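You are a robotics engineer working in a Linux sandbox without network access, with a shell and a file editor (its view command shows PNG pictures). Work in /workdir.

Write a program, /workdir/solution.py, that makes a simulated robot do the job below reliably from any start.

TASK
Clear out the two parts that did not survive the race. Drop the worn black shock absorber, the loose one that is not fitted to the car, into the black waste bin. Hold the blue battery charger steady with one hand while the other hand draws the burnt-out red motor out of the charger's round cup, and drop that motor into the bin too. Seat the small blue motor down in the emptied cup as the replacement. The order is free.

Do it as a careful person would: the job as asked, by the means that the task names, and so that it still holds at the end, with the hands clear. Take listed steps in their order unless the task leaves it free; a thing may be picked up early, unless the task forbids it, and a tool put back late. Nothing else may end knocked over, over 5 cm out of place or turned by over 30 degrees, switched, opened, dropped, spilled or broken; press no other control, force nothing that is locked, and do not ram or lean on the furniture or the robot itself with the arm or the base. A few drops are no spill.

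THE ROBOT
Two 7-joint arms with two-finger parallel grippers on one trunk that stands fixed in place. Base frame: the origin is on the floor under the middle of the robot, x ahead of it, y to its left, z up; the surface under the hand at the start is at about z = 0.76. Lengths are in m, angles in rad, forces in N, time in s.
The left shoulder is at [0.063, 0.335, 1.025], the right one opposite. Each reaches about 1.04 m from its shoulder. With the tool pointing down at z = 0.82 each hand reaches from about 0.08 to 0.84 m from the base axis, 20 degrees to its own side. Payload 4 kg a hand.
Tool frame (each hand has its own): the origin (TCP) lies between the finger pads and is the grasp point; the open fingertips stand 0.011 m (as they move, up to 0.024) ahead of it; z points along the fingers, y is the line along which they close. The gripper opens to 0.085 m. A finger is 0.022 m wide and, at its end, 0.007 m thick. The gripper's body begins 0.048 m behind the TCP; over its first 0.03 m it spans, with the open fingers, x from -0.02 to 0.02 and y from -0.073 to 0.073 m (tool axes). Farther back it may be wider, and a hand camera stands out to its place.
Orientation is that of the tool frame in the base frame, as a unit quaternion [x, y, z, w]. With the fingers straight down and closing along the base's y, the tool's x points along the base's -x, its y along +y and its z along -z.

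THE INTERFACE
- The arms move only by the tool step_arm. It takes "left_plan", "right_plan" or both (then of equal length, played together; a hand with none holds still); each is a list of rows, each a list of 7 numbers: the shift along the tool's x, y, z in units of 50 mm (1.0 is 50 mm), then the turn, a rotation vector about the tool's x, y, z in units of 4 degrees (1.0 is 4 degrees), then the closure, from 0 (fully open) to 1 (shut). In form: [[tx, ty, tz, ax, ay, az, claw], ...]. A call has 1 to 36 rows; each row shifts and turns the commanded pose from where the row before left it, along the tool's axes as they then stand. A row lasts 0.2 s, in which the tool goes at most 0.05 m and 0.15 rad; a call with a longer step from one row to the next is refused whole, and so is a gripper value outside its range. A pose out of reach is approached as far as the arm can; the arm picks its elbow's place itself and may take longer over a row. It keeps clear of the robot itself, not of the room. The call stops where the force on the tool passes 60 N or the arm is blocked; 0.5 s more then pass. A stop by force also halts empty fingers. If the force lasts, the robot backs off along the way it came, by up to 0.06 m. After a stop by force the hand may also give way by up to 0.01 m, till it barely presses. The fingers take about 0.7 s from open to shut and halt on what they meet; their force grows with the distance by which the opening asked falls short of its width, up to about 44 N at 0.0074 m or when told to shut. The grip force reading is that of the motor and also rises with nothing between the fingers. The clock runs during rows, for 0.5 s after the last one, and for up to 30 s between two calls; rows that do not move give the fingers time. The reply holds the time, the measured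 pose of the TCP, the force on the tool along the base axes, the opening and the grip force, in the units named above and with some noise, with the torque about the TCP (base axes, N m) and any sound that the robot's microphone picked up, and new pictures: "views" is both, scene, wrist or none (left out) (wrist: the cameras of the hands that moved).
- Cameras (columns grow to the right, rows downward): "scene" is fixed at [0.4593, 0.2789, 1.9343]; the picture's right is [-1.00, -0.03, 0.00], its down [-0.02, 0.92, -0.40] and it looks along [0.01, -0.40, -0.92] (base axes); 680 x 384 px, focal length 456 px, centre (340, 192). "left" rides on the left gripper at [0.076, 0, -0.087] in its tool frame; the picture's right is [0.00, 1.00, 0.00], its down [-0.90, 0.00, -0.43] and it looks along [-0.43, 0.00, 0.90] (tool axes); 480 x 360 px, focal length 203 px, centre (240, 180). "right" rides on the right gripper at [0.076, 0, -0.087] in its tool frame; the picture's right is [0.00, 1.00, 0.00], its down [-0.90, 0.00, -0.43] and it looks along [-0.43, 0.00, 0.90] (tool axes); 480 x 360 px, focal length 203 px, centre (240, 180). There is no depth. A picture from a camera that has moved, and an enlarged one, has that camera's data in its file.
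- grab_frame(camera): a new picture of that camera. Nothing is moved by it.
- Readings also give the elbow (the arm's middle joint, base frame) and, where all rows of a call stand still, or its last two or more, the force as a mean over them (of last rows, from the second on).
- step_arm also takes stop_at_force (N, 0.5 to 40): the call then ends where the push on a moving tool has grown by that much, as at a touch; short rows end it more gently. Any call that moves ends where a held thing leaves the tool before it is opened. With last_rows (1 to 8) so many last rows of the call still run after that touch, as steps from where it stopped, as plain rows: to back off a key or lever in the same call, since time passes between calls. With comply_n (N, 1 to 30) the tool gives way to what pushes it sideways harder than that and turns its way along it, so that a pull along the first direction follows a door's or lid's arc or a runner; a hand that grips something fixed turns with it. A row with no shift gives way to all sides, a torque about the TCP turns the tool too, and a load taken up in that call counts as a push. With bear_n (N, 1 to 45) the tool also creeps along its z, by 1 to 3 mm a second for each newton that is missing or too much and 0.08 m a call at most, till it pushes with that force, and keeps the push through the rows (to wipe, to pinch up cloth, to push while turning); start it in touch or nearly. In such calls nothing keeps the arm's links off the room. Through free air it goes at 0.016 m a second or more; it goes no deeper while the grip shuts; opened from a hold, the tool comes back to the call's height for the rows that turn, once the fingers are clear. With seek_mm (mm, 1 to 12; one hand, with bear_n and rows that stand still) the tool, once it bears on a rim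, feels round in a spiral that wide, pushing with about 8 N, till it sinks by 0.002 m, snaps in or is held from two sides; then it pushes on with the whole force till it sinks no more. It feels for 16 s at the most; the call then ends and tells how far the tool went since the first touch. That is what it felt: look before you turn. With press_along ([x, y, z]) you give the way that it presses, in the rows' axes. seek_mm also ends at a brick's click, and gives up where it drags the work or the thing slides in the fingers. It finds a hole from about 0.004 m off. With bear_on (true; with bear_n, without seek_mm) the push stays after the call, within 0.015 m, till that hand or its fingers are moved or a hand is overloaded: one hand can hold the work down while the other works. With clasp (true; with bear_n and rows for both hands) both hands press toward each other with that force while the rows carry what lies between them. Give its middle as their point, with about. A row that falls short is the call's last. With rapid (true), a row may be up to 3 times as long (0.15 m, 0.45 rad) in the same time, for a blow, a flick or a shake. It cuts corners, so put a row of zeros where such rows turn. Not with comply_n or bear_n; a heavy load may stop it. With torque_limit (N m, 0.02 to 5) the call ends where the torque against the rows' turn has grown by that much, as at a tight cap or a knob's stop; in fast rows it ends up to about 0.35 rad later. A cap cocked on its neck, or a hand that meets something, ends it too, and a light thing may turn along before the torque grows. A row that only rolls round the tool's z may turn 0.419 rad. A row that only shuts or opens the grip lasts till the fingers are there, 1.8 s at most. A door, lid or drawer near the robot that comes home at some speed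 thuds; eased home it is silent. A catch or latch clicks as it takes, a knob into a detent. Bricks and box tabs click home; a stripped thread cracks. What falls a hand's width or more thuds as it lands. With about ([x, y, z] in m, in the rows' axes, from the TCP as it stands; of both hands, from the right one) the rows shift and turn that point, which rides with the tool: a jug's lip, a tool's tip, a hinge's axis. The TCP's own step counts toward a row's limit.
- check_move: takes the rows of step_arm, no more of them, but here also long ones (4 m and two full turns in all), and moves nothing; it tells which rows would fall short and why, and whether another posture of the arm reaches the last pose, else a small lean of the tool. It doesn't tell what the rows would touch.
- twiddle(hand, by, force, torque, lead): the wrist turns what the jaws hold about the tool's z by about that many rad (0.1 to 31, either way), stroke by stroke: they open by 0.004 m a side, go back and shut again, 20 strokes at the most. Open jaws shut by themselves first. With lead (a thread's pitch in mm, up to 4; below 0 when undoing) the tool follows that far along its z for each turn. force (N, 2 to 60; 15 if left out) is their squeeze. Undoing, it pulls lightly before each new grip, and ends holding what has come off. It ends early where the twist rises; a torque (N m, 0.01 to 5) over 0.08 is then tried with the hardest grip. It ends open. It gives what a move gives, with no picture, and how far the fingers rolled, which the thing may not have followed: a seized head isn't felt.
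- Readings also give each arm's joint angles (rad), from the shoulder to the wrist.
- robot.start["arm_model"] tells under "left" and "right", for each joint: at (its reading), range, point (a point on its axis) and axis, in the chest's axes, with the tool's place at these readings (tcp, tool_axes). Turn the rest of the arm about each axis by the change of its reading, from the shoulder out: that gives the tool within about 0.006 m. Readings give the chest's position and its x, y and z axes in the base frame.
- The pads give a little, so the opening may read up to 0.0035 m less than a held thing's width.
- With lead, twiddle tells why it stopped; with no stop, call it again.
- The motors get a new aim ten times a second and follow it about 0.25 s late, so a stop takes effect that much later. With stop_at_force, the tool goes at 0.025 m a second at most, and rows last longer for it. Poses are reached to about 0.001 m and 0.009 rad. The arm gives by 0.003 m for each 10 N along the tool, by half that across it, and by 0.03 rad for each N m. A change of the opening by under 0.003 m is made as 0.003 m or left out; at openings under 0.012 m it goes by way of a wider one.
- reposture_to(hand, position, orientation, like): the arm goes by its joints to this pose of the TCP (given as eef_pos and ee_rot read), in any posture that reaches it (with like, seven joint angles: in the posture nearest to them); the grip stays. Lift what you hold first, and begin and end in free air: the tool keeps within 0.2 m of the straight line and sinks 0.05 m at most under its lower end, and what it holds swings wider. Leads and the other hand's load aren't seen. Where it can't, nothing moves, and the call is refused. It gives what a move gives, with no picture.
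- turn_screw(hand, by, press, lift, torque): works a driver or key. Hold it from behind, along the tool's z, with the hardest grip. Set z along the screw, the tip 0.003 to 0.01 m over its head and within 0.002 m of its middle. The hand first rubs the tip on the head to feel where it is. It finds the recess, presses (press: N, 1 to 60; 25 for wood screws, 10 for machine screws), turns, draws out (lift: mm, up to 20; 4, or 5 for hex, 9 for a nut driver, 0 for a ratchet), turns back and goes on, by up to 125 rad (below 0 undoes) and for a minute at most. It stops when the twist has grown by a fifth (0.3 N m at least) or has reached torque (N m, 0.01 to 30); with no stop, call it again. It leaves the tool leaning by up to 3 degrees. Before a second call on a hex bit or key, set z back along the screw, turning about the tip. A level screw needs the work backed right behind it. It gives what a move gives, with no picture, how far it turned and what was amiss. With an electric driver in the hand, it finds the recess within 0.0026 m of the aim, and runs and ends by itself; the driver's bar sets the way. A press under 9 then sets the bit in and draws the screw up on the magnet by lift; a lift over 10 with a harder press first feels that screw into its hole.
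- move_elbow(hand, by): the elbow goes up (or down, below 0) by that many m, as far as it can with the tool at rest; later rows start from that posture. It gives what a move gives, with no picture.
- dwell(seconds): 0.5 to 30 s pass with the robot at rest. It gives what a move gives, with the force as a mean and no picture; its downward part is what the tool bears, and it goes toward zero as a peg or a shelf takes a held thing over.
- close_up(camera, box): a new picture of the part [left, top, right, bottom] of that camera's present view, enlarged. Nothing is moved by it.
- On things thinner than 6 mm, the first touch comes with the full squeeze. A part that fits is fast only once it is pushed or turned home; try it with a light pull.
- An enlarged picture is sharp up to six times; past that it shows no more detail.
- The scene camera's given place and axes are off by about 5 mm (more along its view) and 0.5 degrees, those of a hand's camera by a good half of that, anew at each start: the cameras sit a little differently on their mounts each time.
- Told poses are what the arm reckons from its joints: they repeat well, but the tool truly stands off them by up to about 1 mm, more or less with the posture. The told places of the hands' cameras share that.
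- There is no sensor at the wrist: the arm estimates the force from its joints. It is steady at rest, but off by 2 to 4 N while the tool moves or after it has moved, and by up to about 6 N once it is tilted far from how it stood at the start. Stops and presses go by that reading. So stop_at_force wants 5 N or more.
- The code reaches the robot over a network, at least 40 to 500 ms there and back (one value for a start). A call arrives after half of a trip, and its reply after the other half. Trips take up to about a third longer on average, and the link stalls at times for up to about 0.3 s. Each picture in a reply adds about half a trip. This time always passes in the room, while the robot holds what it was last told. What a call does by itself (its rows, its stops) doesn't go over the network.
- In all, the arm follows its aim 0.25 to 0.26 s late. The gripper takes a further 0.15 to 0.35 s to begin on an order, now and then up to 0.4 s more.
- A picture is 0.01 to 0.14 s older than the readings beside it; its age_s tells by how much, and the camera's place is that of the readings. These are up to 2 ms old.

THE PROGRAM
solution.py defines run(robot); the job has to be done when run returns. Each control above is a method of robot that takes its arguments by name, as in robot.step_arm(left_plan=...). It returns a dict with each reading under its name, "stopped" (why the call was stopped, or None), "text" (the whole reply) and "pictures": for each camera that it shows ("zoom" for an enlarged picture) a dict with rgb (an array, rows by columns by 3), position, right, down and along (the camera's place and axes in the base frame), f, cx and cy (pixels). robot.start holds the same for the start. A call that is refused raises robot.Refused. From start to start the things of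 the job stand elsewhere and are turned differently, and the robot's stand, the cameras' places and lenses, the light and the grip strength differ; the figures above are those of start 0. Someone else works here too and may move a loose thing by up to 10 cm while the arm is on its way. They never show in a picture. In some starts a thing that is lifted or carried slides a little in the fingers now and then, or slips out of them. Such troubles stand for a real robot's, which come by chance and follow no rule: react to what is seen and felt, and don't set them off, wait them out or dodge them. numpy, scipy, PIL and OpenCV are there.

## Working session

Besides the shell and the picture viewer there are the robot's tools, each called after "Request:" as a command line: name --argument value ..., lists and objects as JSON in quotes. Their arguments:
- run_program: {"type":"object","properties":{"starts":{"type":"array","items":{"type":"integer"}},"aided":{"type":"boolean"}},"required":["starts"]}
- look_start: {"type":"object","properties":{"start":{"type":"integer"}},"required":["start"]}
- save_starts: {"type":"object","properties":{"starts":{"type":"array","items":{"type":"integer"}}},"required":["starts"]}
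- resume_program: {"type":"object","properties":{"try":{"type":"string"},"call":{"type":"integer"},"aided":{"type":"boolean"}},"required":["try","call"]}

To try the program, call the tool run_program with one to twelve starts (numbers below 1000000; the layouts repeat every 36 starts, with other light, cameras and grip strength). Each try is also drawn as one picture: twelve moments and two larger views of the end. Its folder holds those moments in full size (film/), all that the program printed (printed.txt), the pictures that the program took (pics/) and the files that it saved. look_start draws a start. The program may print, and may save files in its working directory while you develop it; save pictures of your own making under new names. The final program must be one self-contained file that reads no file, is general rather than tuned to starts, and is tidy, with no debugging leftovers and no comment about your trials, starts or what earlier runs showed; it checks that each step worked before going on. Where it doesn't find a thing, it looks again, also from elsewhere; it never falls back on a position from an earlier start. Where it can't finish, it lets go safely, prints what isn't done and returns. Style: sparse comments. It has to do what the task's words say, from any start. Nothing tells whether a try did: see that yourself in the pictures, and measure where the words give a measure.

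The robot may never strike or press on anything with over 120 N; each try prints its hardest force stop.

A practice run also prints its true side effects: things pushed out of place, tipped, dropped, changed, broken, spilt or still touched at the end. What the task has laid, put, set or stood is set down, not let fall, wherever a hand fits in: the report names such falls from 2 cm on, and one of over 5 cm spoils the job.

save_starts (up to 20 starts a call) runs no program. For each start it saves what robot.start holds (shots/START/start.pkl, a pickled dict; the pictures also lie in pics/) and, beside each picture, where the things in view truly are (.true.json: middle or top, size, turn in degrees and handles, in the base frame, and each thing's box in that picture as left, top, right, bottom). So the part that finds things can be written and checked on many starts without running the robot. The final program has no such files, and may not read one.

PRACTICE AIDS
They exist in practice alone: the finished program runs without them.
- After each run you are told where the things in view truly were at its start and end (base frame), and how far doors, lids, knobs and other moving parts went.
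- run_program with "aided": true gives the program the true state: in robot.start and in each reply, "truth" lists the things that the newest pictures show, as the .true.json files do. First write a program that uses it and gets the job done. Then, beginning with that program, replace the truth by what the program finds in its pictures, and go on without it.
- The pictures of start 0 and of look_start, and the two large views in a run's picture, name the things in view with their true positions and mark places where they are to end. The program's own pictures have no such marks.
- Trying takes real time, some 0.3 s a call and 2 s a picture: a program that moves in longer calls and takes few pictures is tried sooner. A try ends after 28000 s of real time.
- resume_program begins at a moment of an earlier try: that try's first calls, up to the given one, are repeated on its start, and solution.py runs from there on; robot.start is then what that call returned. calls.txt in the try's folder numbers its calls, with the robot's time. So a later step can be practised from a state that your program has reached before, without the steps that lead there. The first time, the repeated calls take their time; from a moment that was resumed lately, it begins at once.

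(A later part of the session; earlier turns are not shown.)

```bash
cd /workdir && cat dev/p3_vision.py dev/p3b_sight.py
```

```text
def drum(kind, radius, z0, z1, centre=(0.0, 0.0), top_radius=None):
    ring = heading(np.arange(32) * np.pi / 16)
    return kind, np.vstack([ring * radius + [*centre, z0], ring * (top_radius or radius) + [*centre, z1]])


def slab(kind, x0, x1, y0, y1, z0, z1=None):
    return kind, np.array(list(itertools.product((x0, x1), (y0, y1), (z0, z0 if z1 is None else z1))))


def joined(*parts):
    return parts[0][0], np.vstack([corners for _, corners in parts])


def motor_looks(colour):
    return [joined(drum(colour, 0.018, 0.013, 0.048), drum(colour, 0.015, 0.013, 0.0508)), drum("dark", 0.017, 0, 0.01),
            drum("any", 0.0178, 0.01, 0.013), drum("any", 0.0065, 0.0508, 0.0535), drum("any", 0.0016, 0.0535, 0.066)]


# How the things look: convex parts in the thing's frame, each with its kind of colour, the main one first.
LOOKS = {
    "bench": [slab("rough", -0.85, 0.27, -1.2, 0.72, -0.001), slab("plain", *TABLE, 0.0),
              slab("rough", -0.265, 0.037, -0.517, -0.183, 0.005), slab("dark", -0.68, -0.465, -0.718, -0.548, 0.02),
              slab("deck", -0.357, -0.122, 0.415, 0.582, 0.003), slab("green", -0.333, -0.267, 0.258, 0.355, 0.03),
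              slab("dark", -0.418, -0.368, 0.203, 0.26, 0.01), slab("brass", -0.41, -0.365, -0.72, -0.585, 0.02),
              slab("green", -0.338, -0.293, -0.71, -0.575, 0.02), slab("any", -0.046, 0.126, 0.191, 0.596, 0.0, 0.3),
              slab("any", 0.054, 0.128, -0.136, 0.042, 0.0, 0.15), slab("any", -0.71, 0.13, -1.5, -0.75, 0.001)],
    "bin": [drum("dark", BIN_FOOT_RADIUS, 0.0, BIN_TOP - TABLE_Z, top_radius=BIN_RADIUS)],
    "charger": [joined(slab("deck", -0.085, 0.085, -0.072, 0.072, -0.04, 0.0),
                       slab("deck", -0.082, 0.082, -0.075, 0.075, -0.04, 0.0)),
                slab("brass", -0.069, -0.047, 0.024, 0.052, 0.0), slab("brass", 0.047, 0.069, 0.024, 0.052, 0.0),
                slab("dark", -0.0727, 0.0077, -0.0262, -0.0024, 0.0), *(slab("dark", *wall, 0.0, 0.0115) for wall in TRAY_WALLS),
                drum("dark", 0.0118, 0.0, 0.0155, DIAL), drum("cup", 0.0236, 0.0, 0.018, CUP)],
    "red": motor_looks("red"),
    "blue": motor_looks("blue"),
    "shock": [drum("plum", 0.006, -0.01, 0.016), drum("dim", 0.0078, -0.0225, -0.01), drum("dim", 0.0035, -0.03, -0.0225),
              drum("dim", 0.007, 0.016, 0.019), drum("gold", 0.0028, 0.021, 0.03)],
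}
# The mix of red, green and blue in which each kind stands out.
CONTRAST = {"deck": (-1, 0, 1), "dark": (-0.3, -0.3, -0.3), "cup": (-0.3, -0.3, -0.3), "brass": (1, 0.5, -0.5),
            "red": (1, -1, 0), "blue": (-0.3, -1, 1.1), "dim": (-0.3, -0.3, -0.3), "plum": (0.2, -1, 0.2),
            "gold": (0.5, 0.5, -1)}


def middle_of(name):
    return LOOKS[name][0][1].mean(0)


def sort_colours(colour):
    """How much each pixel of a white-balanced picture is of each kind of colour."""
    red, green, blue = cv2.split(np.log(colour + 0.06))
    warm, cool, light = red - green, blue - green, colour.max(2)
    lit = ramp(light, 0.08, 0.16)
    kinds = {
        "dark": ramp(light, 0.38, 0.26),
        "dim": ramp(light, 0.7, 0.55),
        "plain": ramp(np.hypot(warm, cool), 0.16, 0.1) * ramp(light, 0.58, 0.72),
        "deck": ramp(cool - warm, 0.12, 0.24) * ramp(cool, 0.02, 0.08) * ramp(cool, 0.36, 0.28) * lit,
        "blue": ramp(cool, 0.26, 0.34) * ramp(warm, -0.05, -0.15) * lit,
        "red": ramp(warm, 0.35, 0.55) * ramp(cool, -0.4, -0.28) * lit,
        "green": ramp(warm, -0.15, -0.3) * ramp(cool, -0.05, -0.15) * lit,
        "gold": ramp(cool, -0.15, -0.3) * ramp(warm, -0.15, -0.05) * lit,
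        "plum": ramp(warm + cool, 0.12, 0.25) * ramp(warm, -0.25, -0.15) * ramp(cool, -0.08, -0.02) * lit,
    }
    kinds["brass"] = np.maximum(kinds["gold"] * ramp(cool, -0.28, -0.38), ramp(light, 1.15, 1.3))
    kinds["cup"] = np.max([kinds[k] for k in ("dark", "red", "blue", "brass")], axis=0)
    kinds["rough"] = 1 - kinds["plain"]
    return kinds


def fill(image, polygon, value):
    cv2.fillConvexPoly(image, np.round(np.clip(polygon, -1e4, 1e4) * 16).astype(np.int32), value, shift=4)


def sample(image, pixels):
    return cv2.remap(image, pixels.astype(np.float32), None, cv2.INTER_LINEAR)


def rings(centres, radii):
    """Directions that graze the balls, seen from the origin."""
    distance = np.linalg.norm(centres, axis=1, keepdims=True)
    line, sine = centres / distance, np.minimum(radii[:, None] / distance, 0.99)
    side = unit(np.cross(line, [0.6, 0.8, 0.01]))
    angle = np.arange(16)[:, None, None] * np.pi / 8
    rim = line * np.sqrt(1 - sine ** 2) + sine * (side * np.cos(angle) + np.cross(line, side) * np.sin(angle))
    return rim.transpose(1, 0, 2)


class View:
    """A picture with its camera, sorted by colour, and without the robot's own parts."""

    def __init__(self, picture, white, centres, radii):
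        self.eye, self.f = np.array(picture["position"]), picture["f"]
        self.axes = np.array([picture[key] for key in ("right", "down", "along")])
        self.centre = np.array([picture["cx"], picture["cy"]]) - 0.5
        colour = cv2.GaussianBlur(np.array(picture["rgb"], np.float32), (0, 0), 0.7)
        self.size = np.array(colour.shape[1::-1])
        self.free = np.ones(colour.shape[:2], np.float32)
        for rim in rings(centres - self.eye, radii):
            if (rim @ self.axes[2]).min() > 0.02:
                fill(self.free, self.project(self.eye + rim), 0)
        self.white = self.bench_colour(colour) if white is None else white
        self.colour = (colour / self.white).astype(np.float32)
        self.kinds = sort_colours(self.colour)
        self.match = {kind: (share - 0.4) / 0.6 * self.free for kind, share in self.kinds.items()}

    def bench_colour(self, colour):
        x, y = np.meshgrid(np.arange(0.25, 0.95, 0.01), np.arange(-0.5, 0.5, 0.01))
        pixels = self.project(np.dstack([x, y, 0 * x + TABLE_Z]))
        seen = sample(colour, pixels)[sample(self.free, pixels) > 0.9]
        seen = seen if len(seen) > 300 else colour.reshape(-1, 3)
        seen = seen[np.argsort(seen.sum(1))]
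        return np.median(seen[int(0.65 * len(seen)):int(0.92 * len(seen))], axis=0)

    def project(self, points):
        ahead = (points - self.eye) @ self.axes.T
        return self.f * ahead[..., :2] / np.maximum(ahead[..., 2:], 0.004) + self.centre

    def on_level(self, pixel, z):
        ray = np.r_[(pixel - self.centre) / self.f, 1] @ self.axes
        return self.eye + ray * (z - self.eye[2]) / min(ray[2], -1e-3)

    def outlines(self, name, pose):
        """Kind, corners and their pixels of each part's outline, the rearmost part first."""
        height, found = (self.eye - pose[0]) @ pose[1][:, 2], []
        for kind, corners in sorted(LOOKS[name], key=lambda part: -abs(height - part[1][:, 2].mean())):
            pixels = self.project(corners @ pose[1].T + pose[0])
            hull = cv2.convexHull(pixels.astype(np.float32), returnPoints=False)[:, 0]
            found.append((kind, corners[hull], pixels[hull]))
        return found

    def likeness(self, name, pose):
        """How well the thing in this pose explains the picture (up to 1), and the share of it that is in view."""
        outlines = self.outlines(name, pose)
        pixels = np.vstack([outline[2] for outline in outlines])
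        span = np.ptp(pixels, axis=0).max()
        if span > 4 * self.size[0] or span < 4 or np.any(pixels.max(0) < 0) or np.any(pixels.min(0) > self.size):
            return 0.0, 0.0
        step = max(span / 70, 0.5)
        corner, count = pixels.min(0) - 6 * step, (np.ptp(pixels, axis=0) / step + 13).astype(int)
        label = np.zeros(count[::-1], np.uint8)
        for k, (_, _, polygon) in enumerate(outlines):
            fill(label, (polygon - corner) / step, k + 1)
        warp = np.array([[step, 0, corner[0]], [0, step, corner[1]]])

        def crop(image):
            return cv2.warpAffine(image, warp, tuple(count), flags=cv2.INTER_LINEAR | cv2.WARP_INVERSE_MAP)

        total, area, free = 0.0, 1e-6, crop(self.free)
        for kind in {outline[0] for outline in outlines} - {"any"}:
            mask = np.array([False] + [outline[0] == kind for outline in outlines])[label]
            total, area = total + crop(self.match[kind])[mask].sum(), area + mask.sum()
        seen = free[label > 0].mean()
        around = (cv2.dilate(label, np.ones((11, 11))) > 0) & (cv2.dilate(label, np.ones((3, 3))) == 0)
        spill = (crop(self.kinds[LOOKS[name][0][0]]) * free)[around].mean()
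        return (total / area - 0.7 * spill) / max(seen, 0.05), seen

    def edges(self, name, pose, reach):
        """Points on the thing's outlines, their normals in the picture, and the pixels of the edges found there."""
        outlines = self.outlines(name, pose)
        label = np.zeros(self.size[::-1], np.float32)
        for k, (_, _, polygon) in enumerate(outlines):
            fill(label, polygon, k + 1)
        kinds = np.array(["any"] + [outline[0] for outline in outlines])
        mixes = np.array([CONTRAST.get(kind, (0, 0, 0)) for kind in kinds], float)
        points, normals, owners = [], [], []
        for k, (_, corners, polygon) in enumerate(outlines):
            sides = np.roll(polygon, -1, 0) - polygon
            lengths = np.linalg.norm(sides, axis=1)
            run = np.r_[0, np.cumsum(lengths)]
            place = np.interp(np.arange(1, run[-1], 3), run, np.arange(len(run)))
            side = place.astype(int)
            points.append(corners[side] + (np.roll(corners, -1, 0) - corners)[side] * (place - side)[:, None])
            normals.append(sides[side, ::-1] * [1, -1] / lengths[side, None])
            owners.append(np.full(len(side), k + 1))
        pixels = self.project(np.vstack(points) @ pose[1].T + pose[0])
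        shown = np.all((pixels > 0) & (pixels < self.size), axis=1)
        points, normals, owners = (np.concatenate(part)[shown] for part in (points, normals, owners))
        pixels = pixels[shown]
        if not shown.any():
            return points, normals, pixels
        offsets = np.arange(-reach - 1, reach + 1.1, 0.5)
        lines = pixels[:, None] + normals[:, None] * offsets[:, None]
        inner, outer = cv2.remap(label, (pixels[:, None] + normals[:, None] * [[-1.5], [1.5]]).astype(np.float32),
                                 None, cv2.INTER_NEAREST).astype(int).T
        mix = mixes[inner] - mixes[outer]
        profile = (sample(self.colour, lines) * mix[:, None]).sum(2)
        slope = profile[:, :-4] - profile[:, 4:]
        peak = np.argmax(slope * np.exp(-0.5 * (offsets[2:-2] / reach) ** 2), axis=1).clip(1, slope.shape[1] - 2)
        before, top, after = (slope[np.arange(len(peak)), peak + k] for k in (-1, 0, 1))
        good = (inner == owners) & (outer < owners) & (sample(self.free, lines).min(1) > 0.9)
        good &= (top > 0.035) & (top >= before) & (top >= after)
        found = offsets[peak + 2] + 0.25 * (after - before) / np.maximum(2 * top - before - after, 1e-6)
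        return points[good], normals[good], (pixels + normals * found[:, None])[good]

    def fit(self, name, pose, give, axes=np.eye(3), reach=0.005):
        """Lays the thing's outlines on the picture's edges; give is its freedom along and about the axes."""
        middle = middle_of(name)
        scale = self.f / np.linalg.norm(pose[0] - self.eye)

        def moved(x):
            rotation = Rotation.from_rotvec(axes @ (x[3:] * give[3:])).as_matrix() @ pose[1]
            return pose[0] + axes @ (x[:3] * give[:3]) + (pose[1] - rotation) @ middle, rotation

        def misses(x):
            p, r = moved(x)
            return ((self.project(points @ r.T + p) - pixels) * normals).sum(1)

        x, give = np.zeros(6), np.array(give)
        for share in (1, 0.7, 0.4, 0.2, 0.1):
            width = max(reach * scale * share, 2.0)
            points, normals, pixels = self.edges(name, moved(x), int(np.ceil(width)))
            if len(points) < 12:
                break
            for _ in range(3):
                miss = misses(x)
                slopes = np.array([misses(x + 1e-3 * e) - miss for e in np.eye(6)]) * 1e3
                weighted = slopes * min(1, 40 / len(miss)) / (0.3 * width) ** 2 / (1 + (miss / (0.4 * width)) ** 2) ** 2
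                x = x - np.linalg.solve(weighted @ slopes.T + np.eye(6), weighted @ miss + x)
        return moved(x)

    def blobs(self, kind, z):
        """Pixels at the middle of the larger patches of a kind of colour that lie over the floor."""
        mask = cv2.morphologyEx(np.uint8(self.kinds[kind] * self.free > 0.5), cv2.MORPH_CLOSE, np.ones((3, 3)))
        _, _, stats, middles = cv2.connectedComponentsWithStats(mask)
        return [pixel for pixel, area in zip(middles[1:], stats[1:, 4]) if area >= 8
                and area * (np.linalg.norm(self.on_level(pixel, z) - self.eye) / self.f) ** 2 > 8e-5]


def likeness(views, name, pose):
    scores, shares = np.array([view.likeness(name, pose) for view in views]).T
    return scores @ shares / max(shares.sum(), 0.5)


def polish(views, name, pose, step, swing=0.0, shares=(1, 0.5, 0.25)):
    """Shifts and turns the thing on its level for as long as that makes it more like the pictures."""
    best, moves = likeness(views, name, pose), np.eye(3 if swing else 2, 3) * [step, step, swing]
    for share in shares:
        for _ in range(8):
            pivot = pose[1] @ middle_of(name)
            tries = [(pose[0] + [x, y, 0] + pivot - turn(UP, yaw) @ pivot, turn(UP, yaw) @ pose[1])
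                     for x, y, yaw in np.vstack([moves, -moves]) * share]
            scores = [likeness(views, name, candidate) for candidate in tries]
            if max(scores) <= best:
                break
            best, pose = max(scores), tries[np.argmax(scores)]
    return best, pose


def overlay(views, name, z, level, cell, yaws, most=3):
    """Scores and poses at height z in which the thing's top view lies best on the pictures, flattened to a level."""
    half = int(max(np.abs(corners[:, :2]).max() for _, corners in LOOKS[name]) * 1.1 / cell) + 1
    xs, ys = np.arange(-half, 1.3 / cell + half) * cell, np.arange(-0.9 / cell - half, 0.9 / cell + half) * cell
    x, y = np.meshgrid(xs, ys)
    pixels = [view.project(np.dstack([x, y, 0 * x + level])) for view in views]
    kinds = sorted({kind for kind, _ in LOOKS[name]} - {"any"})
    plans = {kind: sum(sample(view.match[kind], at) for view, at in zip(views, pixels)) for kind in kinds}
    scores = []
    for yaw in yaws:
        label = np.zeros((2 * half + 1, 2 * half + 1), np.uint8)
        for kind, corners in LOOKS[name]:
            polygon = cv2.convexHull(np.float32(corners @ turn(UP, yaw)[:2].T / cell + half))
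            fill(label, polygon, kinds.index(kind) + 1 if kind in kinds else 0)
        masks = [np.float32(label == k + 1) for k in range(len(kinds))]
        scores.append(sum(cv2.matchTemplate(plans[kind], mask, cv2.TM_CCORR) / np.sqrt(mask.sum() + 1)
                          for kind, mask in zip(kinds, masks)))
< truncated lines 268-305 >
...np.vstack([edges, edges * [1, -1, 1]])
    points = np.linspace(edges[:, 0], edges[:, 1], 7)
    lighter, darker = ((points + side * edges[:, 2]).reshape(-1, 3) for side in (0.0008, -0.0008))
    light, error = np.log(view.colour.mean(2) + 0.05), np.zeros(3)
    for step in (0.001, 0.0002):
        errors = error + np.transpose(grid(np.arange(-11, 12), np.arange(-11, 12), np.arange(-18, 19))) * step @ view.axes
        a, b = (sample(light, view.project(tool[0] + side @ tool[1].T - errors[:, None])) for side in (lighter, darker))
        contrast = np.tanh((a - b) / 0.35).mean(1)
        error = errors[np.argmax(contrast)]
    return error @ tool[1] if contrast.max() > 0.5 else np.zeros(3)


class Sight:
    """Keeps track of where the things are."""

    SURE = {"bin": 0.45, "charger": 0.24, "red": 0.45, "blue": 0.45, "shock": 0.45}

    def __init__(self, pilot):
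        self.pilot, self.known, self.last_seen = pilot, {}, {}
        self.white, self.mount = {}, {}
        self.lumps, self.cords = np.empty((2, 0, 2))

    def solids(self, without=()):
        solids = [solid for name, pose in self.known.items() if name not in without for solid in SOLIDS[name](pose)]
        return solids + [post(xy, 0.016, 0.82) for xy in self.lumps]

    def ground(self, point):
        if "charger" in self.known and within(DECK, local(self.known["charger"], point)):
            return DECK_Z
        xy = local(self.known["bench"], point)
        return BOARD_Z if within(BOARD, xy) else PLATE_Z if within(PLATE, xy) else TABLE_Z

    def cup(self):
        return np.r_[placed(self.known["charger"], CUP), CUP_FLOOR_Z]

    def view(self, camera, picture, load=True):
        pilot = self.pilot
        bodies = [pilot.arms[h].body(pilot.joints(h), pilot.balls(h) if load else hand_balls(pilot.width(h))) for h in HANDS]
        if camera in self.mount:
            picture = {**picture, "position": picture["position"] + pilot.pose(camera)[1] @ self.mount[camera]}
        view = View(picture, self.white.get(camera), np.vstack([body[0][0] for body in bodies]),
                    np.concatenate([body[1] for body in bodies]) * 1.1 + 0.001)
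        self.white[camera] = view.white
        return view

    def look(self, camera):
        picture = self.pilot.call("grab_frame", camera=camera)["pictures"][camera]
        if camera in HANDS and camera not in self.mount:
            self.mount[camera] = mount_error(self.view(camera, picture), self.pilot.pose(camera), self.pilot.width(camera))
        return self.view(camera, picture)

    def zoom(self, camera, view, name, pose, load=True):
        """An enlarged view of the thing."""
        pixels = np.clip(np.vstack([outline[2] for outline in view.outlines(name, pose)]), 0, view.size)
        share = np.clip(np.max((np.ptp(pixels, axis=0) * 1.1 + 30) / view.size), 0.25, 1)
        corner = np.clip((pixels.min(0) + pixels.max(0) - share * view.size) / 2, 0, (1 - share) * view.size)
        frame = [int(v) for v in (*corner, *(corner + share * view.size))]
        return self.view(camera, self.pilot.call("close_up", camera=camera, box=frame)["pictures"]["zoom"], load)

    def orient(self):
        """Finds the bench, the bin and the charger, with the wrists turned anew for each further look."""
        pilot, views = self.pilot, []
        for roll in (0, 1.2, -2.4):
            for hand in HANDS if roll else ():
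                pilot.glide(hand, [(pilot.aim[hand][0], pilot.aim[hand][1] @ turn(UP, roll))])
            views += [self.look(camera) for camera in ("scene", *HANDS)]
            (best, rough), (second, _) = overlay(views, "bench", TABLE_Z, 0.77, 0.01, np.radians(np.arange(0, 360, 5)), 2)
            yaws = yaw_of(rough) + np.radians(np.arange(-3, 4))
            self.known["bench"] = overlay(views, "bench", TABLE_Z, 0.77, 0.004, yaws, 1)[0][1]
            for name in ("bin", "charger"):
                score, pose = self.candidates(views, name)[0]
                if score > self.SURE[name]:
                    self.known[name] = pose
            if best > 1.1 * second and len(self.known) == 3:
                return
        if best <= 1.1 * second or "bin" not in self.known:
            raise Trouble("the bench and the bin cannot be made out")

    def may_lie(self, name, point):
        """Whether a loose thing may be here, rather than something of like colour that belongs to the bench."""
        xy = local(self.known["bench"], point)
        if name == "shock" and (within(CAR, xy, -0.01) or within(STAND, xy)):
            return False
        return bool(within(TABLE, xy, 0.02) and xy[1] > -0.74)

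    def candidates(self, views, name):
        """Likenesses and poses of the thing in the pictures, the best first."""
        if name == "bin":
            return best_first(polish(views, name, pose, 0.02) for _, pose in overlay(views, name, TABLE_Z, 0.98, 0.01, np.zeros(1)))
        if name == "charger":
            poses = overlay(views, name, DECK_Z, DECK_Z, 0.005, np.radians(np.arange(0, 360, 10)), 4)
            return best_first(polish(views, name, pose, 0.008, 0.1) for _, pose in poses)
        found = []
        for view in views:
            for pixel in view.blobs(LOOKS[name][0][0], BOARD_Z):
                poses = [(view.on_level(pixel, level + height) - r @ middle_of(name), r)
                         for level in (TABLE_Z, BOARD_Z, DECK_Z) for r, height in rests(name, level)
                         if self.may_lie(name, view.on_level(pixel, level + height))
                         and abs(self.ground(view.on_level(pixel, level + height)) - level) < 0.007]
                poses = best_first((likeness([view], name, pose), pose) for pose in poses)
                if poses and poses[0][0] > -0.15:
                    poses = best_first(polish([view], name, pose, 0.003, 0.15, (1,)) for _, pose in poses[:12])
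                    score, pose = best_first(polish([view], name, pose, 0.002, 0.08) for _, pose in poses[:3])[0]
                    found.append((score * min(1, view.likeness(name, pose)[1] / 0.8), pose))
        return best_first(found)

    def settle(self, view, name, pose):
        """Fits the thing to the picture's edges, and then to the surface that it stands or lies on."""
        if name == "charger":
            base, rotation = view.fit(name, pose, [0.01, 0.01, 0.0015, 0, 0, 0.05])
            return np.r_[base[:2], DECK_Z], rotation
        free = view.fit(name, pose, [0.01, 0.01, 0.008, 0.15, 0.15, 0.15])
        middle, axis = free[0] + free[1] @ middle_of(name), free[1][:, 2]
        if axis[2] > 0.975:
            rotation, height, swing = np.eye(3), middle_of(name)[2], 0
        elif abs(axis[2]) < (0.35 if name == "shock" else 0.2):
            rotation, height, swing = pointing(unit(axis * [1, 1, 0])), SHOCK_RADIUS if name == "shock" else MOTOR_RADIUS, 0.1
        else:
            return free
        levels = np.array([self.ground(middle + offset) for offset in 0.012 * heading(np.arange(8) * np.pi / 4)])
        misses = middle[2] + 0.002 - height - levels
        if np.abs(misses).min() > 0.009:
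            return free
        middle = view.on_level(view.project(middle), levels[np.argmin(np.abs(misses))] + height)
        return view.fit(name, (middle - rotation @ middle_of(name), rotation), [0.005, 0.005, 0, 0, 0, swing], reach=0.003)

    def in_sight(self, view, name, pose):
        middle = pose[0] + pose[1] @ middle_of(name) * [1, 1, 0] + UP * 0.02
        line = middle + (view.eye - middle) * np.linspace(0.1, 1, 15)[:, None]
        return view.likeness(name, pose)[1] > 0.75 and distance_to(self.solids((name,)), line).min() > 0.01

    def forget(self, name):
        if name in self.known:
            self.last_seen[name] = self.known.pop(name)[0]

    def detect(self, name, hand, view):
        """Looks for the thing in a hand's view, and makes sure of it in an enlarged one."""
        found = []
        if name in ("bin", "charger") and name in self.known:
            found = [polish([view], name, self.known[name], 0.004, 0.04 * (name == "charger"))]
        if not found or found[0][0] < self.SURE[name]:
            found = self.candidates([view], name)
        for score, pose in [entry for entry in found[:3] if entry[0] > 0.5 * self.SURE[name]]:
            if name != "bin":
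                near = self.zoom(hand, view, name, pose)
                tries = [pose] if name == "charger" else [pose] + [p for _, p in self.candidates([near], name)[:1]]
                score, pose = best_first((likeness([near], name, p), p) for p in (self.settle(near, name, p) for p in tries))[0]
            if score > self.SURE[name]:
                self.known[name] = pose
                return True
        return False

    def review(self, view, but):
        """Takes note of what else the view shows: things that have moved, and clutter."""
        for name in [name for name in ("charger", "red", "blue", "shock") if name != but and name in self.known]:
            if self.in_sight(view, name, self.known[name]) and polish([view], name, self.known[name], 0.004, 0.1)[0] < 0.1:
                self.forget(name)
        for name in [name for name in self.last_seen if name != but and name not in self.known]:
            score, pose = next(iter(self.candidates([view], name)), (0, None))
            if score > self.SURE[name]:
                self.known[name] = pose
        self.note_clutter(view)

    def note_clutter(self, view):
        """Dark things on the open bench, like the charger's plug and cord."""
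        def shown(points):
            pixels, eye = view.project(points), view.eye - points
            clear = sample(cv2.erode(view.free, np.ones((15, 15)), borderValue=0), pixels) > 0.9
            return clear & (pixels[..., 1] < 0.62 * view.size[1]) & (unit(eye)[..., 2] > 0.7) & (eye[..., 2] < 0.45)

        x, y = np.meshgrid(*(view.eye[k] + np.arange(-0.35, 0.35, 0.004) for k in (0, 1)))
        points = np.dstack([x, y, 0 * x + 0.79])
        xy = local(self.known["bench"], points)
        dark = np.uint8(shown(points) & (sample(view.kinds["dark"], view.project(points)) > 0.5)
                        & within(TABLE, xy, -0.03) & ~within(PLATE, xy, 0.02))
        thick = cv2.erode(dark, cv2.getStructuringElement(cv2.MORPH_ELLIPSE, (7, 7)))
        solids = [solid for name, pose in self.known.items() for solid in SOLIDS[name](pose)]
        kept = []
        for mask, old, margin in ((thick, self.lumps, 0.012), (dark, self.cords, 0.008)):
            new = points[::2, ::2][mask[::2, ::2] > 0]
            lines = new[:, None] + (view.eye - new)[:, None] * np.linspace(0, 1, 20)[:, None] ** 2
            new = new[distance_to(solids, lines).min(1) > margin]
            if len(old):
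                old = old[~shown(np.c_[old, np.full(len(old), 0.79)][None])[0]]
            kept.append(np.vstack([old, new[:, :2]]))
        self.lumps, self.cords = kept

    def inspect(self, name, hand):
        """Looks at the thing from where the hand is, and searches for it if it is not to be seen from there."""
        view = self.look(hand)
        if self.detect(name, hand, view):
            self.review(view, name)
        else:
            self.search(name)

    def search(self, name):
        """Looks over the bench from above, place by place, till the thing is seen."""
        self.forget(name)
        bench = self.known["bench"]
        places = placed(bench, [(-0.05, -0.05), (0.0, 0.1), (-0.3, 0.0), (-0.55, 0.05), (-0.3, 0.33), (-0.55, 0.35),
                                (-0.18, -0.3), (-0.42, -0.25), (-0.62, -0.2), (-0.5, -0.5), (-0.15, -0.52)])
        hints = []
        if name in self.last_seen:
            places = places[np.argsort(np.linalg.norm(places - self.last_seen[name][:2], axis=1))]
            hints = [pose[0][:2] for score, pose in self.candidates([self.look("scene")], name)[:1] if score > 0.25]
            hints.append(self.last_seen[name][:2])
        for place in (*hints, *places):
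            hand = self.look_down_on(np.r_[place, BOARD_Z + 0.02])
            if hand:
                view = self.look(hand)
                if self.detect(name, hand, view):
                    self.review(view, name)
                    return
        raise Missing(f"the {NAMES[name]} is nowhere to be seen")

    def need(self, *names):
        for name in names:
            if name not in self.known:
                self.search(name)

    def look_down_on(self, point):
        """Brings a free hand's camera over the point, and tells which; None if neither gets there."""
        pilot, solids, found = self.pilot, self.solids(), []
        azimuth, tilt, roll, distance = grid(np.radians(np.arange(0, 360, 30)), np.radians([0, 15, 30, 45, 60]),
                                             np.radians(np.arange(0, 360, 45)), [0.27, 0.35, 0.43])
        rotation = leaning(azimuth, tilt, roll)
        line = rotation @ unit(np.array([-0.25, 0, 1]))
        eye = point - line * distance[:, None]
        clear = distance_to(solids, point + (eye - point)[:, None] * np.linspace(0.3, 1, 8)[:, None]).min(1)
        merit = -5 * line[:, 2] - 5 * distance + 25 * np.minimum(clear, 0.04)
        for hand in [h for h in HANDS if h != pilot.busy and not len(pilot.load[h])]:
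            q, index = pilot.arms[hand].postures(eye - rotation @ CAMERA, rotation, (0.0,))
            if len(q):
                good = (pilot.arms[hand].slack(q) > 0.2) & (pilot.clearance(hand, q, solids) > 0.03) & (clear[index] > 0)
                score = merit[index] - 0.3 * np.linalg.norm(q - pilot.joints(hand), axis=1)
                found += [(score[k], hand, q[k]) for k in np.flatnonzero(good)]
        for _, hand, q in best_first(found)[:30:10]:
            try:
                pilot.travel(hand, q, solids)
            except NoWay:
                continue
            return hand
        return None

    def check_bin(self):
        """Makes sure from afar that the bin still stands where it did."""
        views = [self.look("scene")]
        if views[0].likeness("bin", self.known["bin"])[1] > 0.5:
            here, _ = polish(views, "bin", self.known["bin"], 0.004, shares=(1,))
            score, pose = self.candidates(views, "bin")[0]
            if score > max(here + 0.15, 0.6) and np.linalg.norm(pose[0] - self.known["bin"][0]) < 0.13:
                self.known["bin"] = pose

    def in_hand(self, hand, name, grasp, view):
        """The held motor's pose in the tool frame, as the hand's camera sees it now."""
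        p, r = self.pilot.pose(hand)
        pose = (p + r @ grasp[0], r @ grasp[1])
        near = self.zoom(hand, view, name, pose, load=False)
        fit = near.fit(name, pose, [0.004, 0.001, 0.004, 0, 0.15, 0], r)
        if fit[1][:, 2] @ pose[1][:, 2] > np.cos(0.06):
            fit = near.fit(name, pose, [0.004, 0.001, 0.004, 0, 0, 0], r)
        return ((fit[0] - p) @ r, r.T @ fit[1]) if near.likeness(name, fit)[0] > 0.4 else grasp
```

```bash
cd /workdir && cat dev/p4_job.py
```

```text
class Slipped(Trouble):
    """The held thing has left the fingers."""


def tip_drop(rotation, width):
    """How far the lowest corner of the fingertips lies under the TCP."""
    return -rotation[..., 2, 2] * tip_reach(width) + 0.011 * np.abs(rotation[..., 2, 0])


def motor_solids(motor):
    base, axis = motor
    if axis[2] > 0.9:
        return [post(base, MOTOR_RADIUS, base[2] + MOTOR_CAN), post(base, 0.005, base[2] + MOTOR_SHAFT)]
    pose = np.r_[base[:2], np.arctan2(axis[1], axis[0])]
    return [box(pose, 0, MOTOR_CAN, -MOTOR_RADIUS, MOTOR_RADIUS, base[2] + MOTOR_RADIUS + max(0, axis[2]) * MOTOR_CAN)]


def shock_solids(shock):
    middle, axis = shock
    return [post(middle + axis * along, radius, middle[2] + radius) for along, radius in
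            ((-0.027, 0.003), (-0.018, 0.008), (-0.009, 0.007), (0, 0.007), (0.009, 0.007), (0.016, 0.007), (0.027, 0.003))]


class Reach:
    """One way for a hand to come to a pose along its fingers."""

    def __init__(self, hand, index, position, rotation, width, trail, merit):
        self.hand, self.index, self.position, self.rotation = hand, index, position, rotation
        self.width, self.trail, self.merit = width, trail, merit
        self.ready = position - rotation[:, 2] * STAND_OFF


STAND_OFF = 0.075
CAMERA = np.array([0.076, 0.0, -0.087])


class Job:
    def __init__(self, robot):
        self.pilot = Pilot(robot)
        self.sight = Sight(self.pilot)
        self.held = dict.fromkeys(HANDS)

    def solids(self, without=()):
        shapes = {"bench": bench_solids, "bin": bin_solids, "charger": charger_solids,
                  "red": motor_solids, "blue": motor_solids, "shock": shock_solids}
        return [solid for name, pose in self.sight.known.items()
                if name not in without and name not in self.held.values() for solid in shapes[name](pose)]

    def reaches(self, hand, position, rotation, width, merit, solids, load=None, lift=0.0, most=40):
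        """The best ways to these poses, with the postures from the stand-off point on."""
        pilot, arm = self.pilot, self.pilot.arms[hand]
        balls = hand_balls(width)
        centres = position[:, None] + balls[:, :3] @ rotation.transpose(0, 2, 1)
        fits = np.flatnonzero((distance_to(solids, centres) - balls[:, 3] - balls[:, 4]).min(1) > 0)
        q, index = arm.postures(position[fits], rotation[fits], (-1.0, -0.5, 0.0, 0.5, 1.0))
        index = fits[index]
        good = arm.slack(q) > 0.12
        q, index = q[good], index[good]
        if not len(q):
            return []
        wide = balls[balls[:, 3] > 0.01]
        room = pilot.clearance(hand, q, solids, wide)
        score = (merit[index] + 40 * np.minimum(room, 0.03) + 2 * np.minimum(arm.slack(q), 0.45)
                 - 0.12 * np.linalg.norm(q - pilot.joints(hand), axis=1) - 0.1 * q[:, 2] ** 2)
        best = [k for k in np.argsort(-score) if room[k] > 0][:12 * most]
        if not best:
            return []
        q, index, score = q[best], index[best], score[best]
        p, r, shares = position[index], rotation[index], np.linspace(0.2, 1, 5)
        back, good = arm.follow(q, *between(p, r, p - r[:, :, 2] * STAND_OFF, r, shares))
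        good &= (pilot.clearance(hand, back, solids, balls).min(1) > 0) & (arm.slack(back).min(1) > 0.08)
        trail = np.concatenate([back[:, ::-1], q[:, None]], 1)
        if lift:
            up, free = arm.follow(q, *between(p, r, p + UP * lift, r, shares))
            good &= free & (pilot.clearance(hand, up, solids, wide).min(1) > 0) & (arm.slack(up).min(1) > 0.05)
            trail = np.concatenate([trail, up], 1)
        picks = np.flatnonzero(good)
        picks = picks[np.sort(np.unique(index[picks], return_index=True)[1])][:most]
        return [Reach(hand, index[k], p[k], r[k], width, trail[k], score[k]) for k in picks]

    def come_to(self, reach):
        """Brings the hand to the stand-off point. True if it was there already, but for a small step."""
        pilot, hand = self.pilot, reach.hand
        p, r = pilot.aim[hand]
        near = np.linalg.norm(p - reach.ready) < 0.04 and Rotation.from_matrix(r.T @ reach.rotation).magnitude() < 0.4
        if abs(pilot.width(hand) - reach.width) > 0.003:
            pilot.grip(hand, reach.width)
        if near and np.abs(pilot.joints(hand) - reach.trail[0]).max() < 0.15:
            pilot.glide(hand, [(reach.ready, reach.rotation)])
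        else:
            pilot.travel(hand, reach.trail[0], self.solids(), reach.trail[1:])
            pilot.glide(hand, [(reach.ready, reach.rotation)])
        return near

    def close_in(self, name, plan):
        """Goes to the stand-off point of the best reach, looks from there and plans anew until the plan holds."""
        hands = HANDS
        for _ in range(6):
            reaches = plan(hands) or plan(HANDS)
            if not reaches:
                raise Trouble(f"no hand can get at the {NAMES[name]}")
            reach = max(reaches, key=lambda r: r.merit + self.at_hand(r))
            if self.come_to(reach) and hands != HANDS:
                return reach
            hands = (reach.hand,)
            self.sight.inspect(name, reach.hand)
        raise Trouble(f"the {NAMES[name]} keeps moving")

    def at_hand(self, reach):
        p, r = self.pilot.aim[reach.hand]
        return 0.5 * (np.linalg.norm(p - reach.ready) < 0.04
                      and Rotation.from_matrix(r.T @ reach.rotation).magnitude() < 0.4)

    def go_in(self, reach):
        pilot, hand = self.pilot, reach.hand
        pilot.glide(hand, [(reach.position, reach.rotation)], 0.02, stop_at_force=9)
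        if np.linalg.norm(pilot.pose(hand)[0] - reach.position) > 0.005:
            pilot.glide(hand, [(reach.ready, reach.rotation)])
            raise Trouble("the fingers met something on their way in")

    def take(self, name, reach, thickness, load):
        """Goes in and grips; load is the thing as balls (x, y, z, radius) in the base frame."""
        pilot, hand = self.pilot, reach.hand
        self.go_in(reach)
        width = pilot.grip(hand, 0)
        if not thickness[0] < width < thickness[1]:
            pilot.grip(hand, reach.width)
            pilot.glide(hand, [(reach.ready, reach.rotation)])
            raise Trouble(f"the grip missed the {NAMES[name]}")
        p, r = pilot.aim[hand]
        pilot.load[hand] = np.array([[*((ball[:3] - p) @ r), ball[3], 0.002] for ball in np.array(load)])
        self.held[hand] = name

    def check_hold(self, hand, stopped=None):
        pilot = self.pilot
        if pilot.width(hand) < 0.004 or (stopped and "left the" in stopped):
            name = self.let_go(hand)
            self.sight.lost(name, pilot.pose(hand)[0])
            raise Slipped(f"the {NAMES[name]} slipped out of the fingers")
        if stopped:
            raise Trouble(f"the {hand} arm was stopped: {stopped}")

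    def let_go(self, hand):
        name, self.held[hand] = self.held[hand], None
        self.pilot.load[hand] = np.empty((0, 5))
        return name

    def carry(self, hand, position, rotation, merit, solids):
        """Carries the held thing to one of the poses, low and over open bench where it can. Returns which."""
        pilot, arm, random = self.pilot, self.pilot.arms[hand], self.pilot.random
        q, index = arm.postures(position, rotation)
        room = pilot.clearance(hand, q, solids)
        score = merit[index] + 30 * np.minimum(room, 0.03) + 2 * np.minimum(arm.slack(q), 0.4)
        good = (room > 0) & (arm.slack(q) > 0.12)
        if not good.any():
            raise Trouble(f"the {hand} hand cannot bring the {NAMES[self.held[hand]]} there")
        q, index, score = q[good], index[good], score[good]
        p0, r0 = pilot.aim[hand]
        twist = Rotation.from_matrix(r0.T @ rotation[index]).as_rotvec()
        odds = np.exp(3 * (score - 0.5 * np.linalg.norm(twist, axis=1)))
        count = 500
        pick = random.choice(len(q), count, p=odds / odds.sum())
        p3, r3 = position[index[pick]], rotation[index[pick]]
        spread = 0.3 * np.linalg.norm((p3 - p0)[:, :2], axis=1, keepdims=True)
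        p1 = p0 + (p3 - p0) * random.uniform(0, 0.9, (count, 1))
        p1[:, :2] += random.normal(size=(count, 2)) * spread * random.uniform(0, 1, (count, 1))
        p1[:, 2] = p0[2] + random.exponential(0.03, count)
        p2 = p1.copy()
        p2[:, 2] = np.maximum(p1[:, 2], p3[:, 2])
        shares = np.sort(random.uniform(0, 1, (count, 2)))
        r1, r2 = (r0 @ Rotation.from_rotvec(twist[pick] * shares[:, k, None]).as_matrix() for k in (0, 1))
        stations = [(np.tile(p0, (count, 1)), np.tile(r0, (count, 1, 1))), (p1, r1), (p2, r2), (p3, r3)]
        legs = [between(*a, *b, np.arange(1, 15) / 14) for a, b in itertools.pairwise(stations)]
        path, turned = (np.concatenate(part, 1) for part in zip(*legs))
        trail, good = arm.follow(np.tile(pilot.joints(hand), (count, 1)), path, turned)
        room = pilot.clearance(hand, trail, solids)
        travelled = np.linalg.norm(path - p0, axis=2)
        good &= (room > np.minimum(pilot.clearance(hand, pilot.joints(hand), solids) - 0.002 + 0.2 * travelled, 0)).all(1)
        good &= arm.slack(trail[:, 3:]).min(1) > 0.06
        steps = np.linalg.norm(np.diff(path, axis=1), axis=2)
        worth = (merit[index[pick]] + 2 * np.minimum(arm.slack(trail[:, -1]), 0.4) + 20 * np.minimum(room[:, -1], 0.03)
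                 + 40 * np.minimum(room + 0.3 * np.maximum(0, 0.1 - travelled), 0.025).min(1)
                 - (steps * self.fall_risk(path[:, 1:])).sum(1) - 0.2 * np.linalg.norm(twist[pick], axis=1))
        if good.any():
            k = np.flatnonzero(good)[np.argmax(worth[good])]
            if pilot.busy is None:
                pilot.make_way(other(hand), trail[k], self.solids())
            self.check_hold(hand, pilot.glide(hand, [(p[k], r[k]) for p, r in stations[1:]], 0.035))
            return index[pick[k]]
        k = np.argmax(score - 0.2 * np.linalg.norm(q - pilot.joints(hand), axis=1))
        try:
            pilot.travel(hand, q[k], solids)
        finally:
            self.check_hold(hand)
        return index[k]

    def fall_risk(self, points):
        """Cost per metre of carrying a thing here: a fall is worse from high up, on other things or near an edge."""
        known = self.sight.known
        xy = local(known["bench"], points[..., :2])
        bad = ~within(TABLE, xy, -0.08) | within(CAR, xy, 0.06) | within((-0.07, 0.13, -0.14, 0.05), xy, 0.02)
        bad |= within((-0.085, 0.085, -0.075, 0.075), local(known["charger"], points[..., :2]), 0.03)
        over_bin = np.linalg.norm(points[..., :2] - known["bin"], axis=-1) < BIN_RADIUS - 0.02
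        return 0.5 + ~over_bin * (points[..., 2] - TABLE_Z) * (6 + 30 * bad)

    def drop_poses(self):
        azimuth, tilt, roll, inward = grid(np.radians(np.arange(-180, 180, 15)), np.radians(np.arange(0, 91, 15)),
                                           [0, np.pi], [0, 0.025, 0.05])
        position = np.r_[self.sight.known["bin"], BIN_TOP + 0.065] - heading(azimuth) * inward[:, None]
        return position, leaning(azimuth, tilt, roll), -25 * inward - 0.6 * np.abs(tilt - 0.45)

    def reaches_bin(self, hand):
        position, rotation, _ = self.drop_poses()
        q, _ = self.pilot.arms[hand].postures(position, rotation, (0.0,))
        return bool(np.any((self.pilot.arms[hand].slack(q) > 0.15)
                           & (self.pilot.clearance(hand, q, self.solids(), both=False) > 0.005)))

    def lower_into_bin(self, hand):
        """Goes as deep into the bin as the hand has room, for a short fall."""
        pilot, middle = self.pilot, self.sight.known["bin"]
        (p, r), arm = pilot.aim[hand], pilot.arms[hand]
        dx, dy, z = grid(np.arange(-0.03, 0.031, 0.01), np.arange(-0.03, 0.031, 0.01), np.arange(0.86, p[2], 0.02))
        goals = np.c_[middle[0] + dx, middle[1] + dy, z]
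        trail, good = arm.follow(np.tile(pilot.joints(hand), (len(z), 1)), *between(p, r, goals, r, np.arange(1, 11) / 10))
        solids = self.solids(("bin",)) + bin_wall_solids(middle)
        room = np.minimum(pilot.clearance(hand, trail, solids).min(1),
                          pilot.clearance(hand, trail, solids, hand_balls(0.05)).min(1))
        good &= (room > 0) & (arm.slack(trail).min(1) > 0.05)
        if good.any():
            cost = z + 1.5 * np.hypot(dx, dy) - 4 * np.minimum(room, 0.01)
            self.check_hold(hand, pilot.glide(hand, [(goals[good][np.argmin(cost[good])], r)]))
        return p, r

    def throw_away(self, hand):
        pilot, sight = self.pilot, self.sight
        for _ in range(4):
            self.carry(hand, *self.drop_poses(), self.solids())
            sight.inspect("bin", hand)
            if np.linalg.norm(pilot.pose(hand)[0][:2] - sight.known["bin"]) < 0.065:
                break
        else:
            raise Trouble("the bin keeps moving")
        above = self.lower_into_bin(hand)
        self.check_hold(hand)
        pilot.heard = ""
        pilot.grip(hand, 0.05)
        name = self.let_go(hand)
        del sight.known[name]
        pilot.stay(hand, 2)
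        pilot.glide(hand, [above])
        sight.inspect("bin", hand)

    def look_at(self, point, hands=HANDS):
        """Brings a free hand's camera to where it looks steeply down on the point. Returns the hand."""
        pilot, solids, found = self.pilot, self.solids(), []
        azimuth, tilt, roll, distance = grid(np.radians(np.arange(0, 360, 30)), np.radians([0, 15, 30, 45, 60]),
                                             np.radians(np.arange(0, 360, 45)), [0.27, 0.35])
        rotation = leaning(azimuth, tilt, roll)
        line = rotation @ unit(np.array([-0.2, 0, 1]))
        eye = point - line * distance[:, None]
        clear = distance_to(solids, point + (eye - point)[:, None] * np.linspace(0.3, 1, 8)[:, None]).min(1)
        merit = -4 * line[:, 2] - 5 * distance + 25 * np.minimum(clear, 0.04)
        for hand in hands:
            q, index = pilot.arms[hand].postures(eye - rotation @ CAMERA, rotation, (0.0,))
            good = (pilot.arms[hand].slack(q) > 0.2) & (pilot.clearance(hand, q, solids) > 0.03) & (clear[index] > 0)
            score = merit[index] - 0.3 * np.linalg.norm(q - pilot.joints(hand), axis=1)
            found += [(score[k], hand, q[k]) for k in np.flatnonzero(good)]
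        for _, hand, q in sorted(found, key=lambda f: -f[0])[:3]:
            try:
                pilot.travel(hand, q, solids)
                return hand
            except Trouble:
                continue
        return None

    def motor_grips(self, motor, roll=(0, np.pi)):
        """Tool poses that grip the can near its top, and their tilt and roll in the motor's own frame."""
        base, axis = motor
        if axis[2] > 0.9:
            azimuth, tilt, roll = grid(np.radians(np.arange(-180, 180, 10)), np.radians(np.arange(0, 71, 5)), roll)
            rotation = leaning(azimuth, tilt, roll)
        else:
            tilt, roll = grid(np.radians(np.arange(20, 161, 5)), roll)
            side = unit(np.cross(axis, UP))
            rotation = np.array([np.cross(side, axis), side, axis]).T @ leaning(0 * tilt + np.pi, tilt, roll)
            rotation = rotation if rotation[len(tilt) // 2, 2, 2] < 0 else turn(axis, np.pi) @ rotation
        position = base + axis * 0.0395 - rotation[:, :, 2] * (tip_reach(2 * MOTOR_RADIUS) - 0.013)
        if axis[2] <= 0.9:
            floor = base[2] - MOTOR_RADIUS + 0.003
            position[:, 2] = np.maximum(position[:, 2], floor + tip_drop(rotation, 2 * MOTOR_RADIUS))
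        return position, rotation, tilt, roll

    def motor_reaches(self, name, hand, usable=None, most=40):
        position, rotation, tilt, roll = self.motor_grips(self.sight.known[name])
        merit = -1.2 * np.abs(np.arccos(np.clip(-rotation[:, 2, 2], -1, 1)) - 0.35) - 0.3 * (rotation[:, 2, 0] < -0.1)
        keep = np.ones(len(tilt), bool) if usable is None else usable(tilt, roll)
        return self.reaches(hand, position[keep], rotation[keep], 0.06, merit[keep], self.solids(), lift=0.05, most=most)

    def take_motor(self, name, reach):
        base, axis = self.sight.known[name]
        self.take(name, reach, (0.031, 0.039), [[*(base + axis * h), 0.02] for h in (0.015, 0.035)])

    def hold_reaches(self, hand):
        """Pinches on the walls of the charger's battery tray, with the fingertips just over its deck."""
        charger, spots = self.sight.known["charger"], []
        spots += [(-0.0735, 0.038, np.pi / 2), (0.0735, 0.04, np.pi / 2)]
        spots += [(x, y, 0.0) for x in (-0.052, -0.025, 0.0, 0.03) for y in (0.0665, 0.0095)]
        spot, tilt, roll = grid(np.arange(len(spots)), np.radians(np.arange(-65, 66, 5)), [0, np.pi])
        spots = np.array(spots)[spot]
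        rotation = leaning(charger[2] + spots[:, 2], tilt, roll)
        position = np.c_[placed(charger, spots[:, :2]), DECK_Z + 0.002 + tip_drop(rotation, 0)]
        position[:, :2] -= rotation[:, :2, 2] * (tip_reach(0) - 0.004)
        merit = -np.abs(tilt) - 0.3 * (rotation[:, 2, 0] < -0.1) + 6 * np.linalg.norm(spots[:, :2] - CUP, axis=1)
        return self.reaches(hand, position, rotation, 0.022, merit, self.solids(), most=60)

    def paired_holds(self, hands):
        """Holds that leave the other hand room to draw the red motor."""
        found = []
        for hand in hands:
            mate, pilot = other(hand), self.pilot
            draws = self.motor_reaches("red", mate, most=150) if self.reaches_bin(mate) else []
            if not draws:
                continue
            centres, radii, _ = pilot.arms[mate].body(np.vstack([d.trail[[0, 5, -1]] for d in draws]), hand_balls(0.06))
            merits = np.array([d.merit for d in draws])
            for hold in self.hold_reaches(hand):
                body, body_radii, _ = pilot.arms[hand].body(hold.trail[-1], hand_balls(0.003))
                gap = gap_between(centres, radii, body[0], body_radii).reshape(-1, 3).min(1)
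                if gap.max() > 0.022:
                    hold.merit += (merits + 40 * np.minimum(gap, 0.06))[gap > 0.022].max()
                    found.append(hold)
        return found

    def draw_red(self):
        pilot, sight = self.pilot, self.sight
        hold = self.close_in("charger", self.paired_holds)
        holder, hand = hold.hand, other(hold.hand)
        self.go_in(hold)
        try:
            if not 0.001 < pilot.grip(holder, 0) < 0.008:
                raise Trouble("the grip missed the charger's tray")
            pilot.bear(holder, 14, bear_on=True)
            pilot.busy = holder
            self.take_motor("red", self.close_in("red", lambda _: self.motor_reaches("red", hand)))
            self.check_hold(hand, pilot.shift(hand, UP * 0.05, 0.01))
        finally:
            pilot.busy = None
            pilot.grip(holder, hold.width)
            pilot.glide(holder, [(hold.ready, hold.rotation)])
        return hand

    def in_cup(self, name):
        base, axis = self.sight.known[name]
        return (axis[2] > 0.98 and abs(base[2] - DECK_Z) < 0.006
                and np.linalg.norm(base[:2] - placed(self.sight.known["charger"], CUP)) < 0.008)

    def clear_red(self):
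        if self.in_cup("red"):
            hand = self.draw_red()
        else:
            reach = self.close_in("red", lambda hands: [r for h in hands if self.reaches_bin(h)
                                                        for r in self.motor_reaches("red", h)])
            hand = reach.hand
            self.take_motor("red", reach)
            self.check_hold(hand, self.pilot.shift(hand, UP * 0.04, 0.015))
        self.throw_away(hand)

    def seat_reaches(self, hand):
        """Ways to stand at the cup with a seated motor between the fingers, and their tilt and roll."""
        cup = (np.r_[placed(self.sight.known["charger"], CUP), DECK_Z], UP)
        position, rotation, tilt, roll = self.motor_grips(cup)
        reaches = self.reaches(hand, position, rotation, 0.055, 0 * tilt, self.solids(("blue",)), lift=0.05, most=1000)
        return {(round(tilt[r.index], 2), round(roll[r.index], 2)) for r in reaches}

    def blue_reaches(self, hands):
        found = []
        for hand in hands:
            seats = self.seat_reaches(hand)
            found += self.motor_reaches("blue", hand, lambda tilt, roll: np.array(
                [(round(t, 2), round(r, 2)) in seats for t, r in zip(tilt, roll)]))
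        return found

    def seat_poses(self, hand, base, axis, height):
        """Tool poses that hold the motor (base and axis in the tool frame) upright over the cup."""
        upright = Rotation.align_vectors([UP], [axis])[0].as_matrix()
        rotation = turn(UP, np.radians(np.arange(0, 360, 5))) @ upright
        return np.r_[placed(self.sight.known["charger"], CUP), height] - rotation @ base, rotation

    def seat_blue(self):
        pilot, sight = self.pilot, self.sight
        reach = self.close_in("blue", self.blue_reaches)
        hand = reach.hand
        self.take_motor("blue", reach)
        p, r = pilot.aim[hand]
        base, axis = (sight.known["blue"][0] - p) @ r, sight.known["blue"][1] @ r
        base[1] = 0
        self.check_hold(hand, pilot.shift(hand, UP * 0.04, 0.015))
        position, rotation = self.seat_poses(hand, base, axis, DECK_Z)
        seats = self.reaches(hand, position, rotation, 0.055, np.zeros(len(position)), self.solids(), lift=0.05, most=72)
        if not seats:
            raise Trouble("the hand cannot reach the cup")
        self.carry(hand, np.array([s.position + UP * 0.05 for s in seats]), np.array([s.rotation for s in seats]),
                   np.array([s.merit for s in seats]), self.solids())
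        sight.inspect("charger", hand)
        base, axis = sight.in_hand(hand, base, axis)
        r = pilot.aim[hand][1]
        r = Rotation.align_vectors([UP], [r @ axis])[0].as_matrix() @ r
        seated = np.r_[placed(sight.known["charger"], CUP), DECK_Z] - r @ base
        self.check_hold(hand, pilot.glide(hand, [(seated + UP * 0.028, r)], 0.015))
        sight.inspect("charger", hand)
        pilot.shift(hand, -UP * 0.035, 0.01, stop_at_force=8)
        self.check_hold(hand)
        pilot.grip(hand, 0.055)
        self.let_go(hand)
        pilot.shift(hand, -r[:, 2] * STAND_OFF, 0.02)
        sight.inspect("blue", hand)
        if not self.in_cup("blue"):
            raise Trouble("the blue motor is not down in the cup")

    def shock_reaches(self, hands):
        middle, axis = self.sight.known["shock"]
        skew, tilt, roll, along = grid(np.radians(np.arange(-55, 56, 5)), np.radians(np.arange(-65, 66, 5)),
                                       [0, np.pi], [-0.004, 0.002])
        rotation = leaning(np.arctan2(axis[1], axis[0]) + skew, tilt, roll)
        position = middle + axis * along[:, None] - rotation[:, :, 2] * (tip_reach(0.016) - 0.005)
        position[:, 2] = middle[2] - SHOCK_RADIUS + 0.0015 + tip_drop(rotation, 0.016)
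        merit = -3 * skew ** 2 - 0.8 * np.abs(tilt) - 0.3 * (rotation[:, 2, 0] < -0.1)
        found = []
        for hand in [h for h in hands if self.reaches_bin(h)]:
            for width in (0.036, 0.046, 0.056):
                found += self.reaches(hand, position, rotation, width, merit, self.solids(), lift=0.04, most=10)
        return found

    def clear_shock(self):
        reach = self.close_in("shock", self.shock_reaches)
        middle, _ = self.sight.known["shock"]
        axis = np.cross(reach.rotation[:, 1], UP)
        self.take("shock", reach, (0.009, 0.025), [[*(middle + axis * s), 0.01] for s in (-0.024, 0, 0.024)])
        self.check_hold(reach.hand, self.pilot.shift(reach.hand, UP * 0.04, 0.015))
        self.throw_away(reach.hand)


NAMES = {"red": "red motor", "blue": "blue motor", "shock": "shock absorber", "bin": "waste bin",
         "charger": "charger", "bench": "bench"}
```

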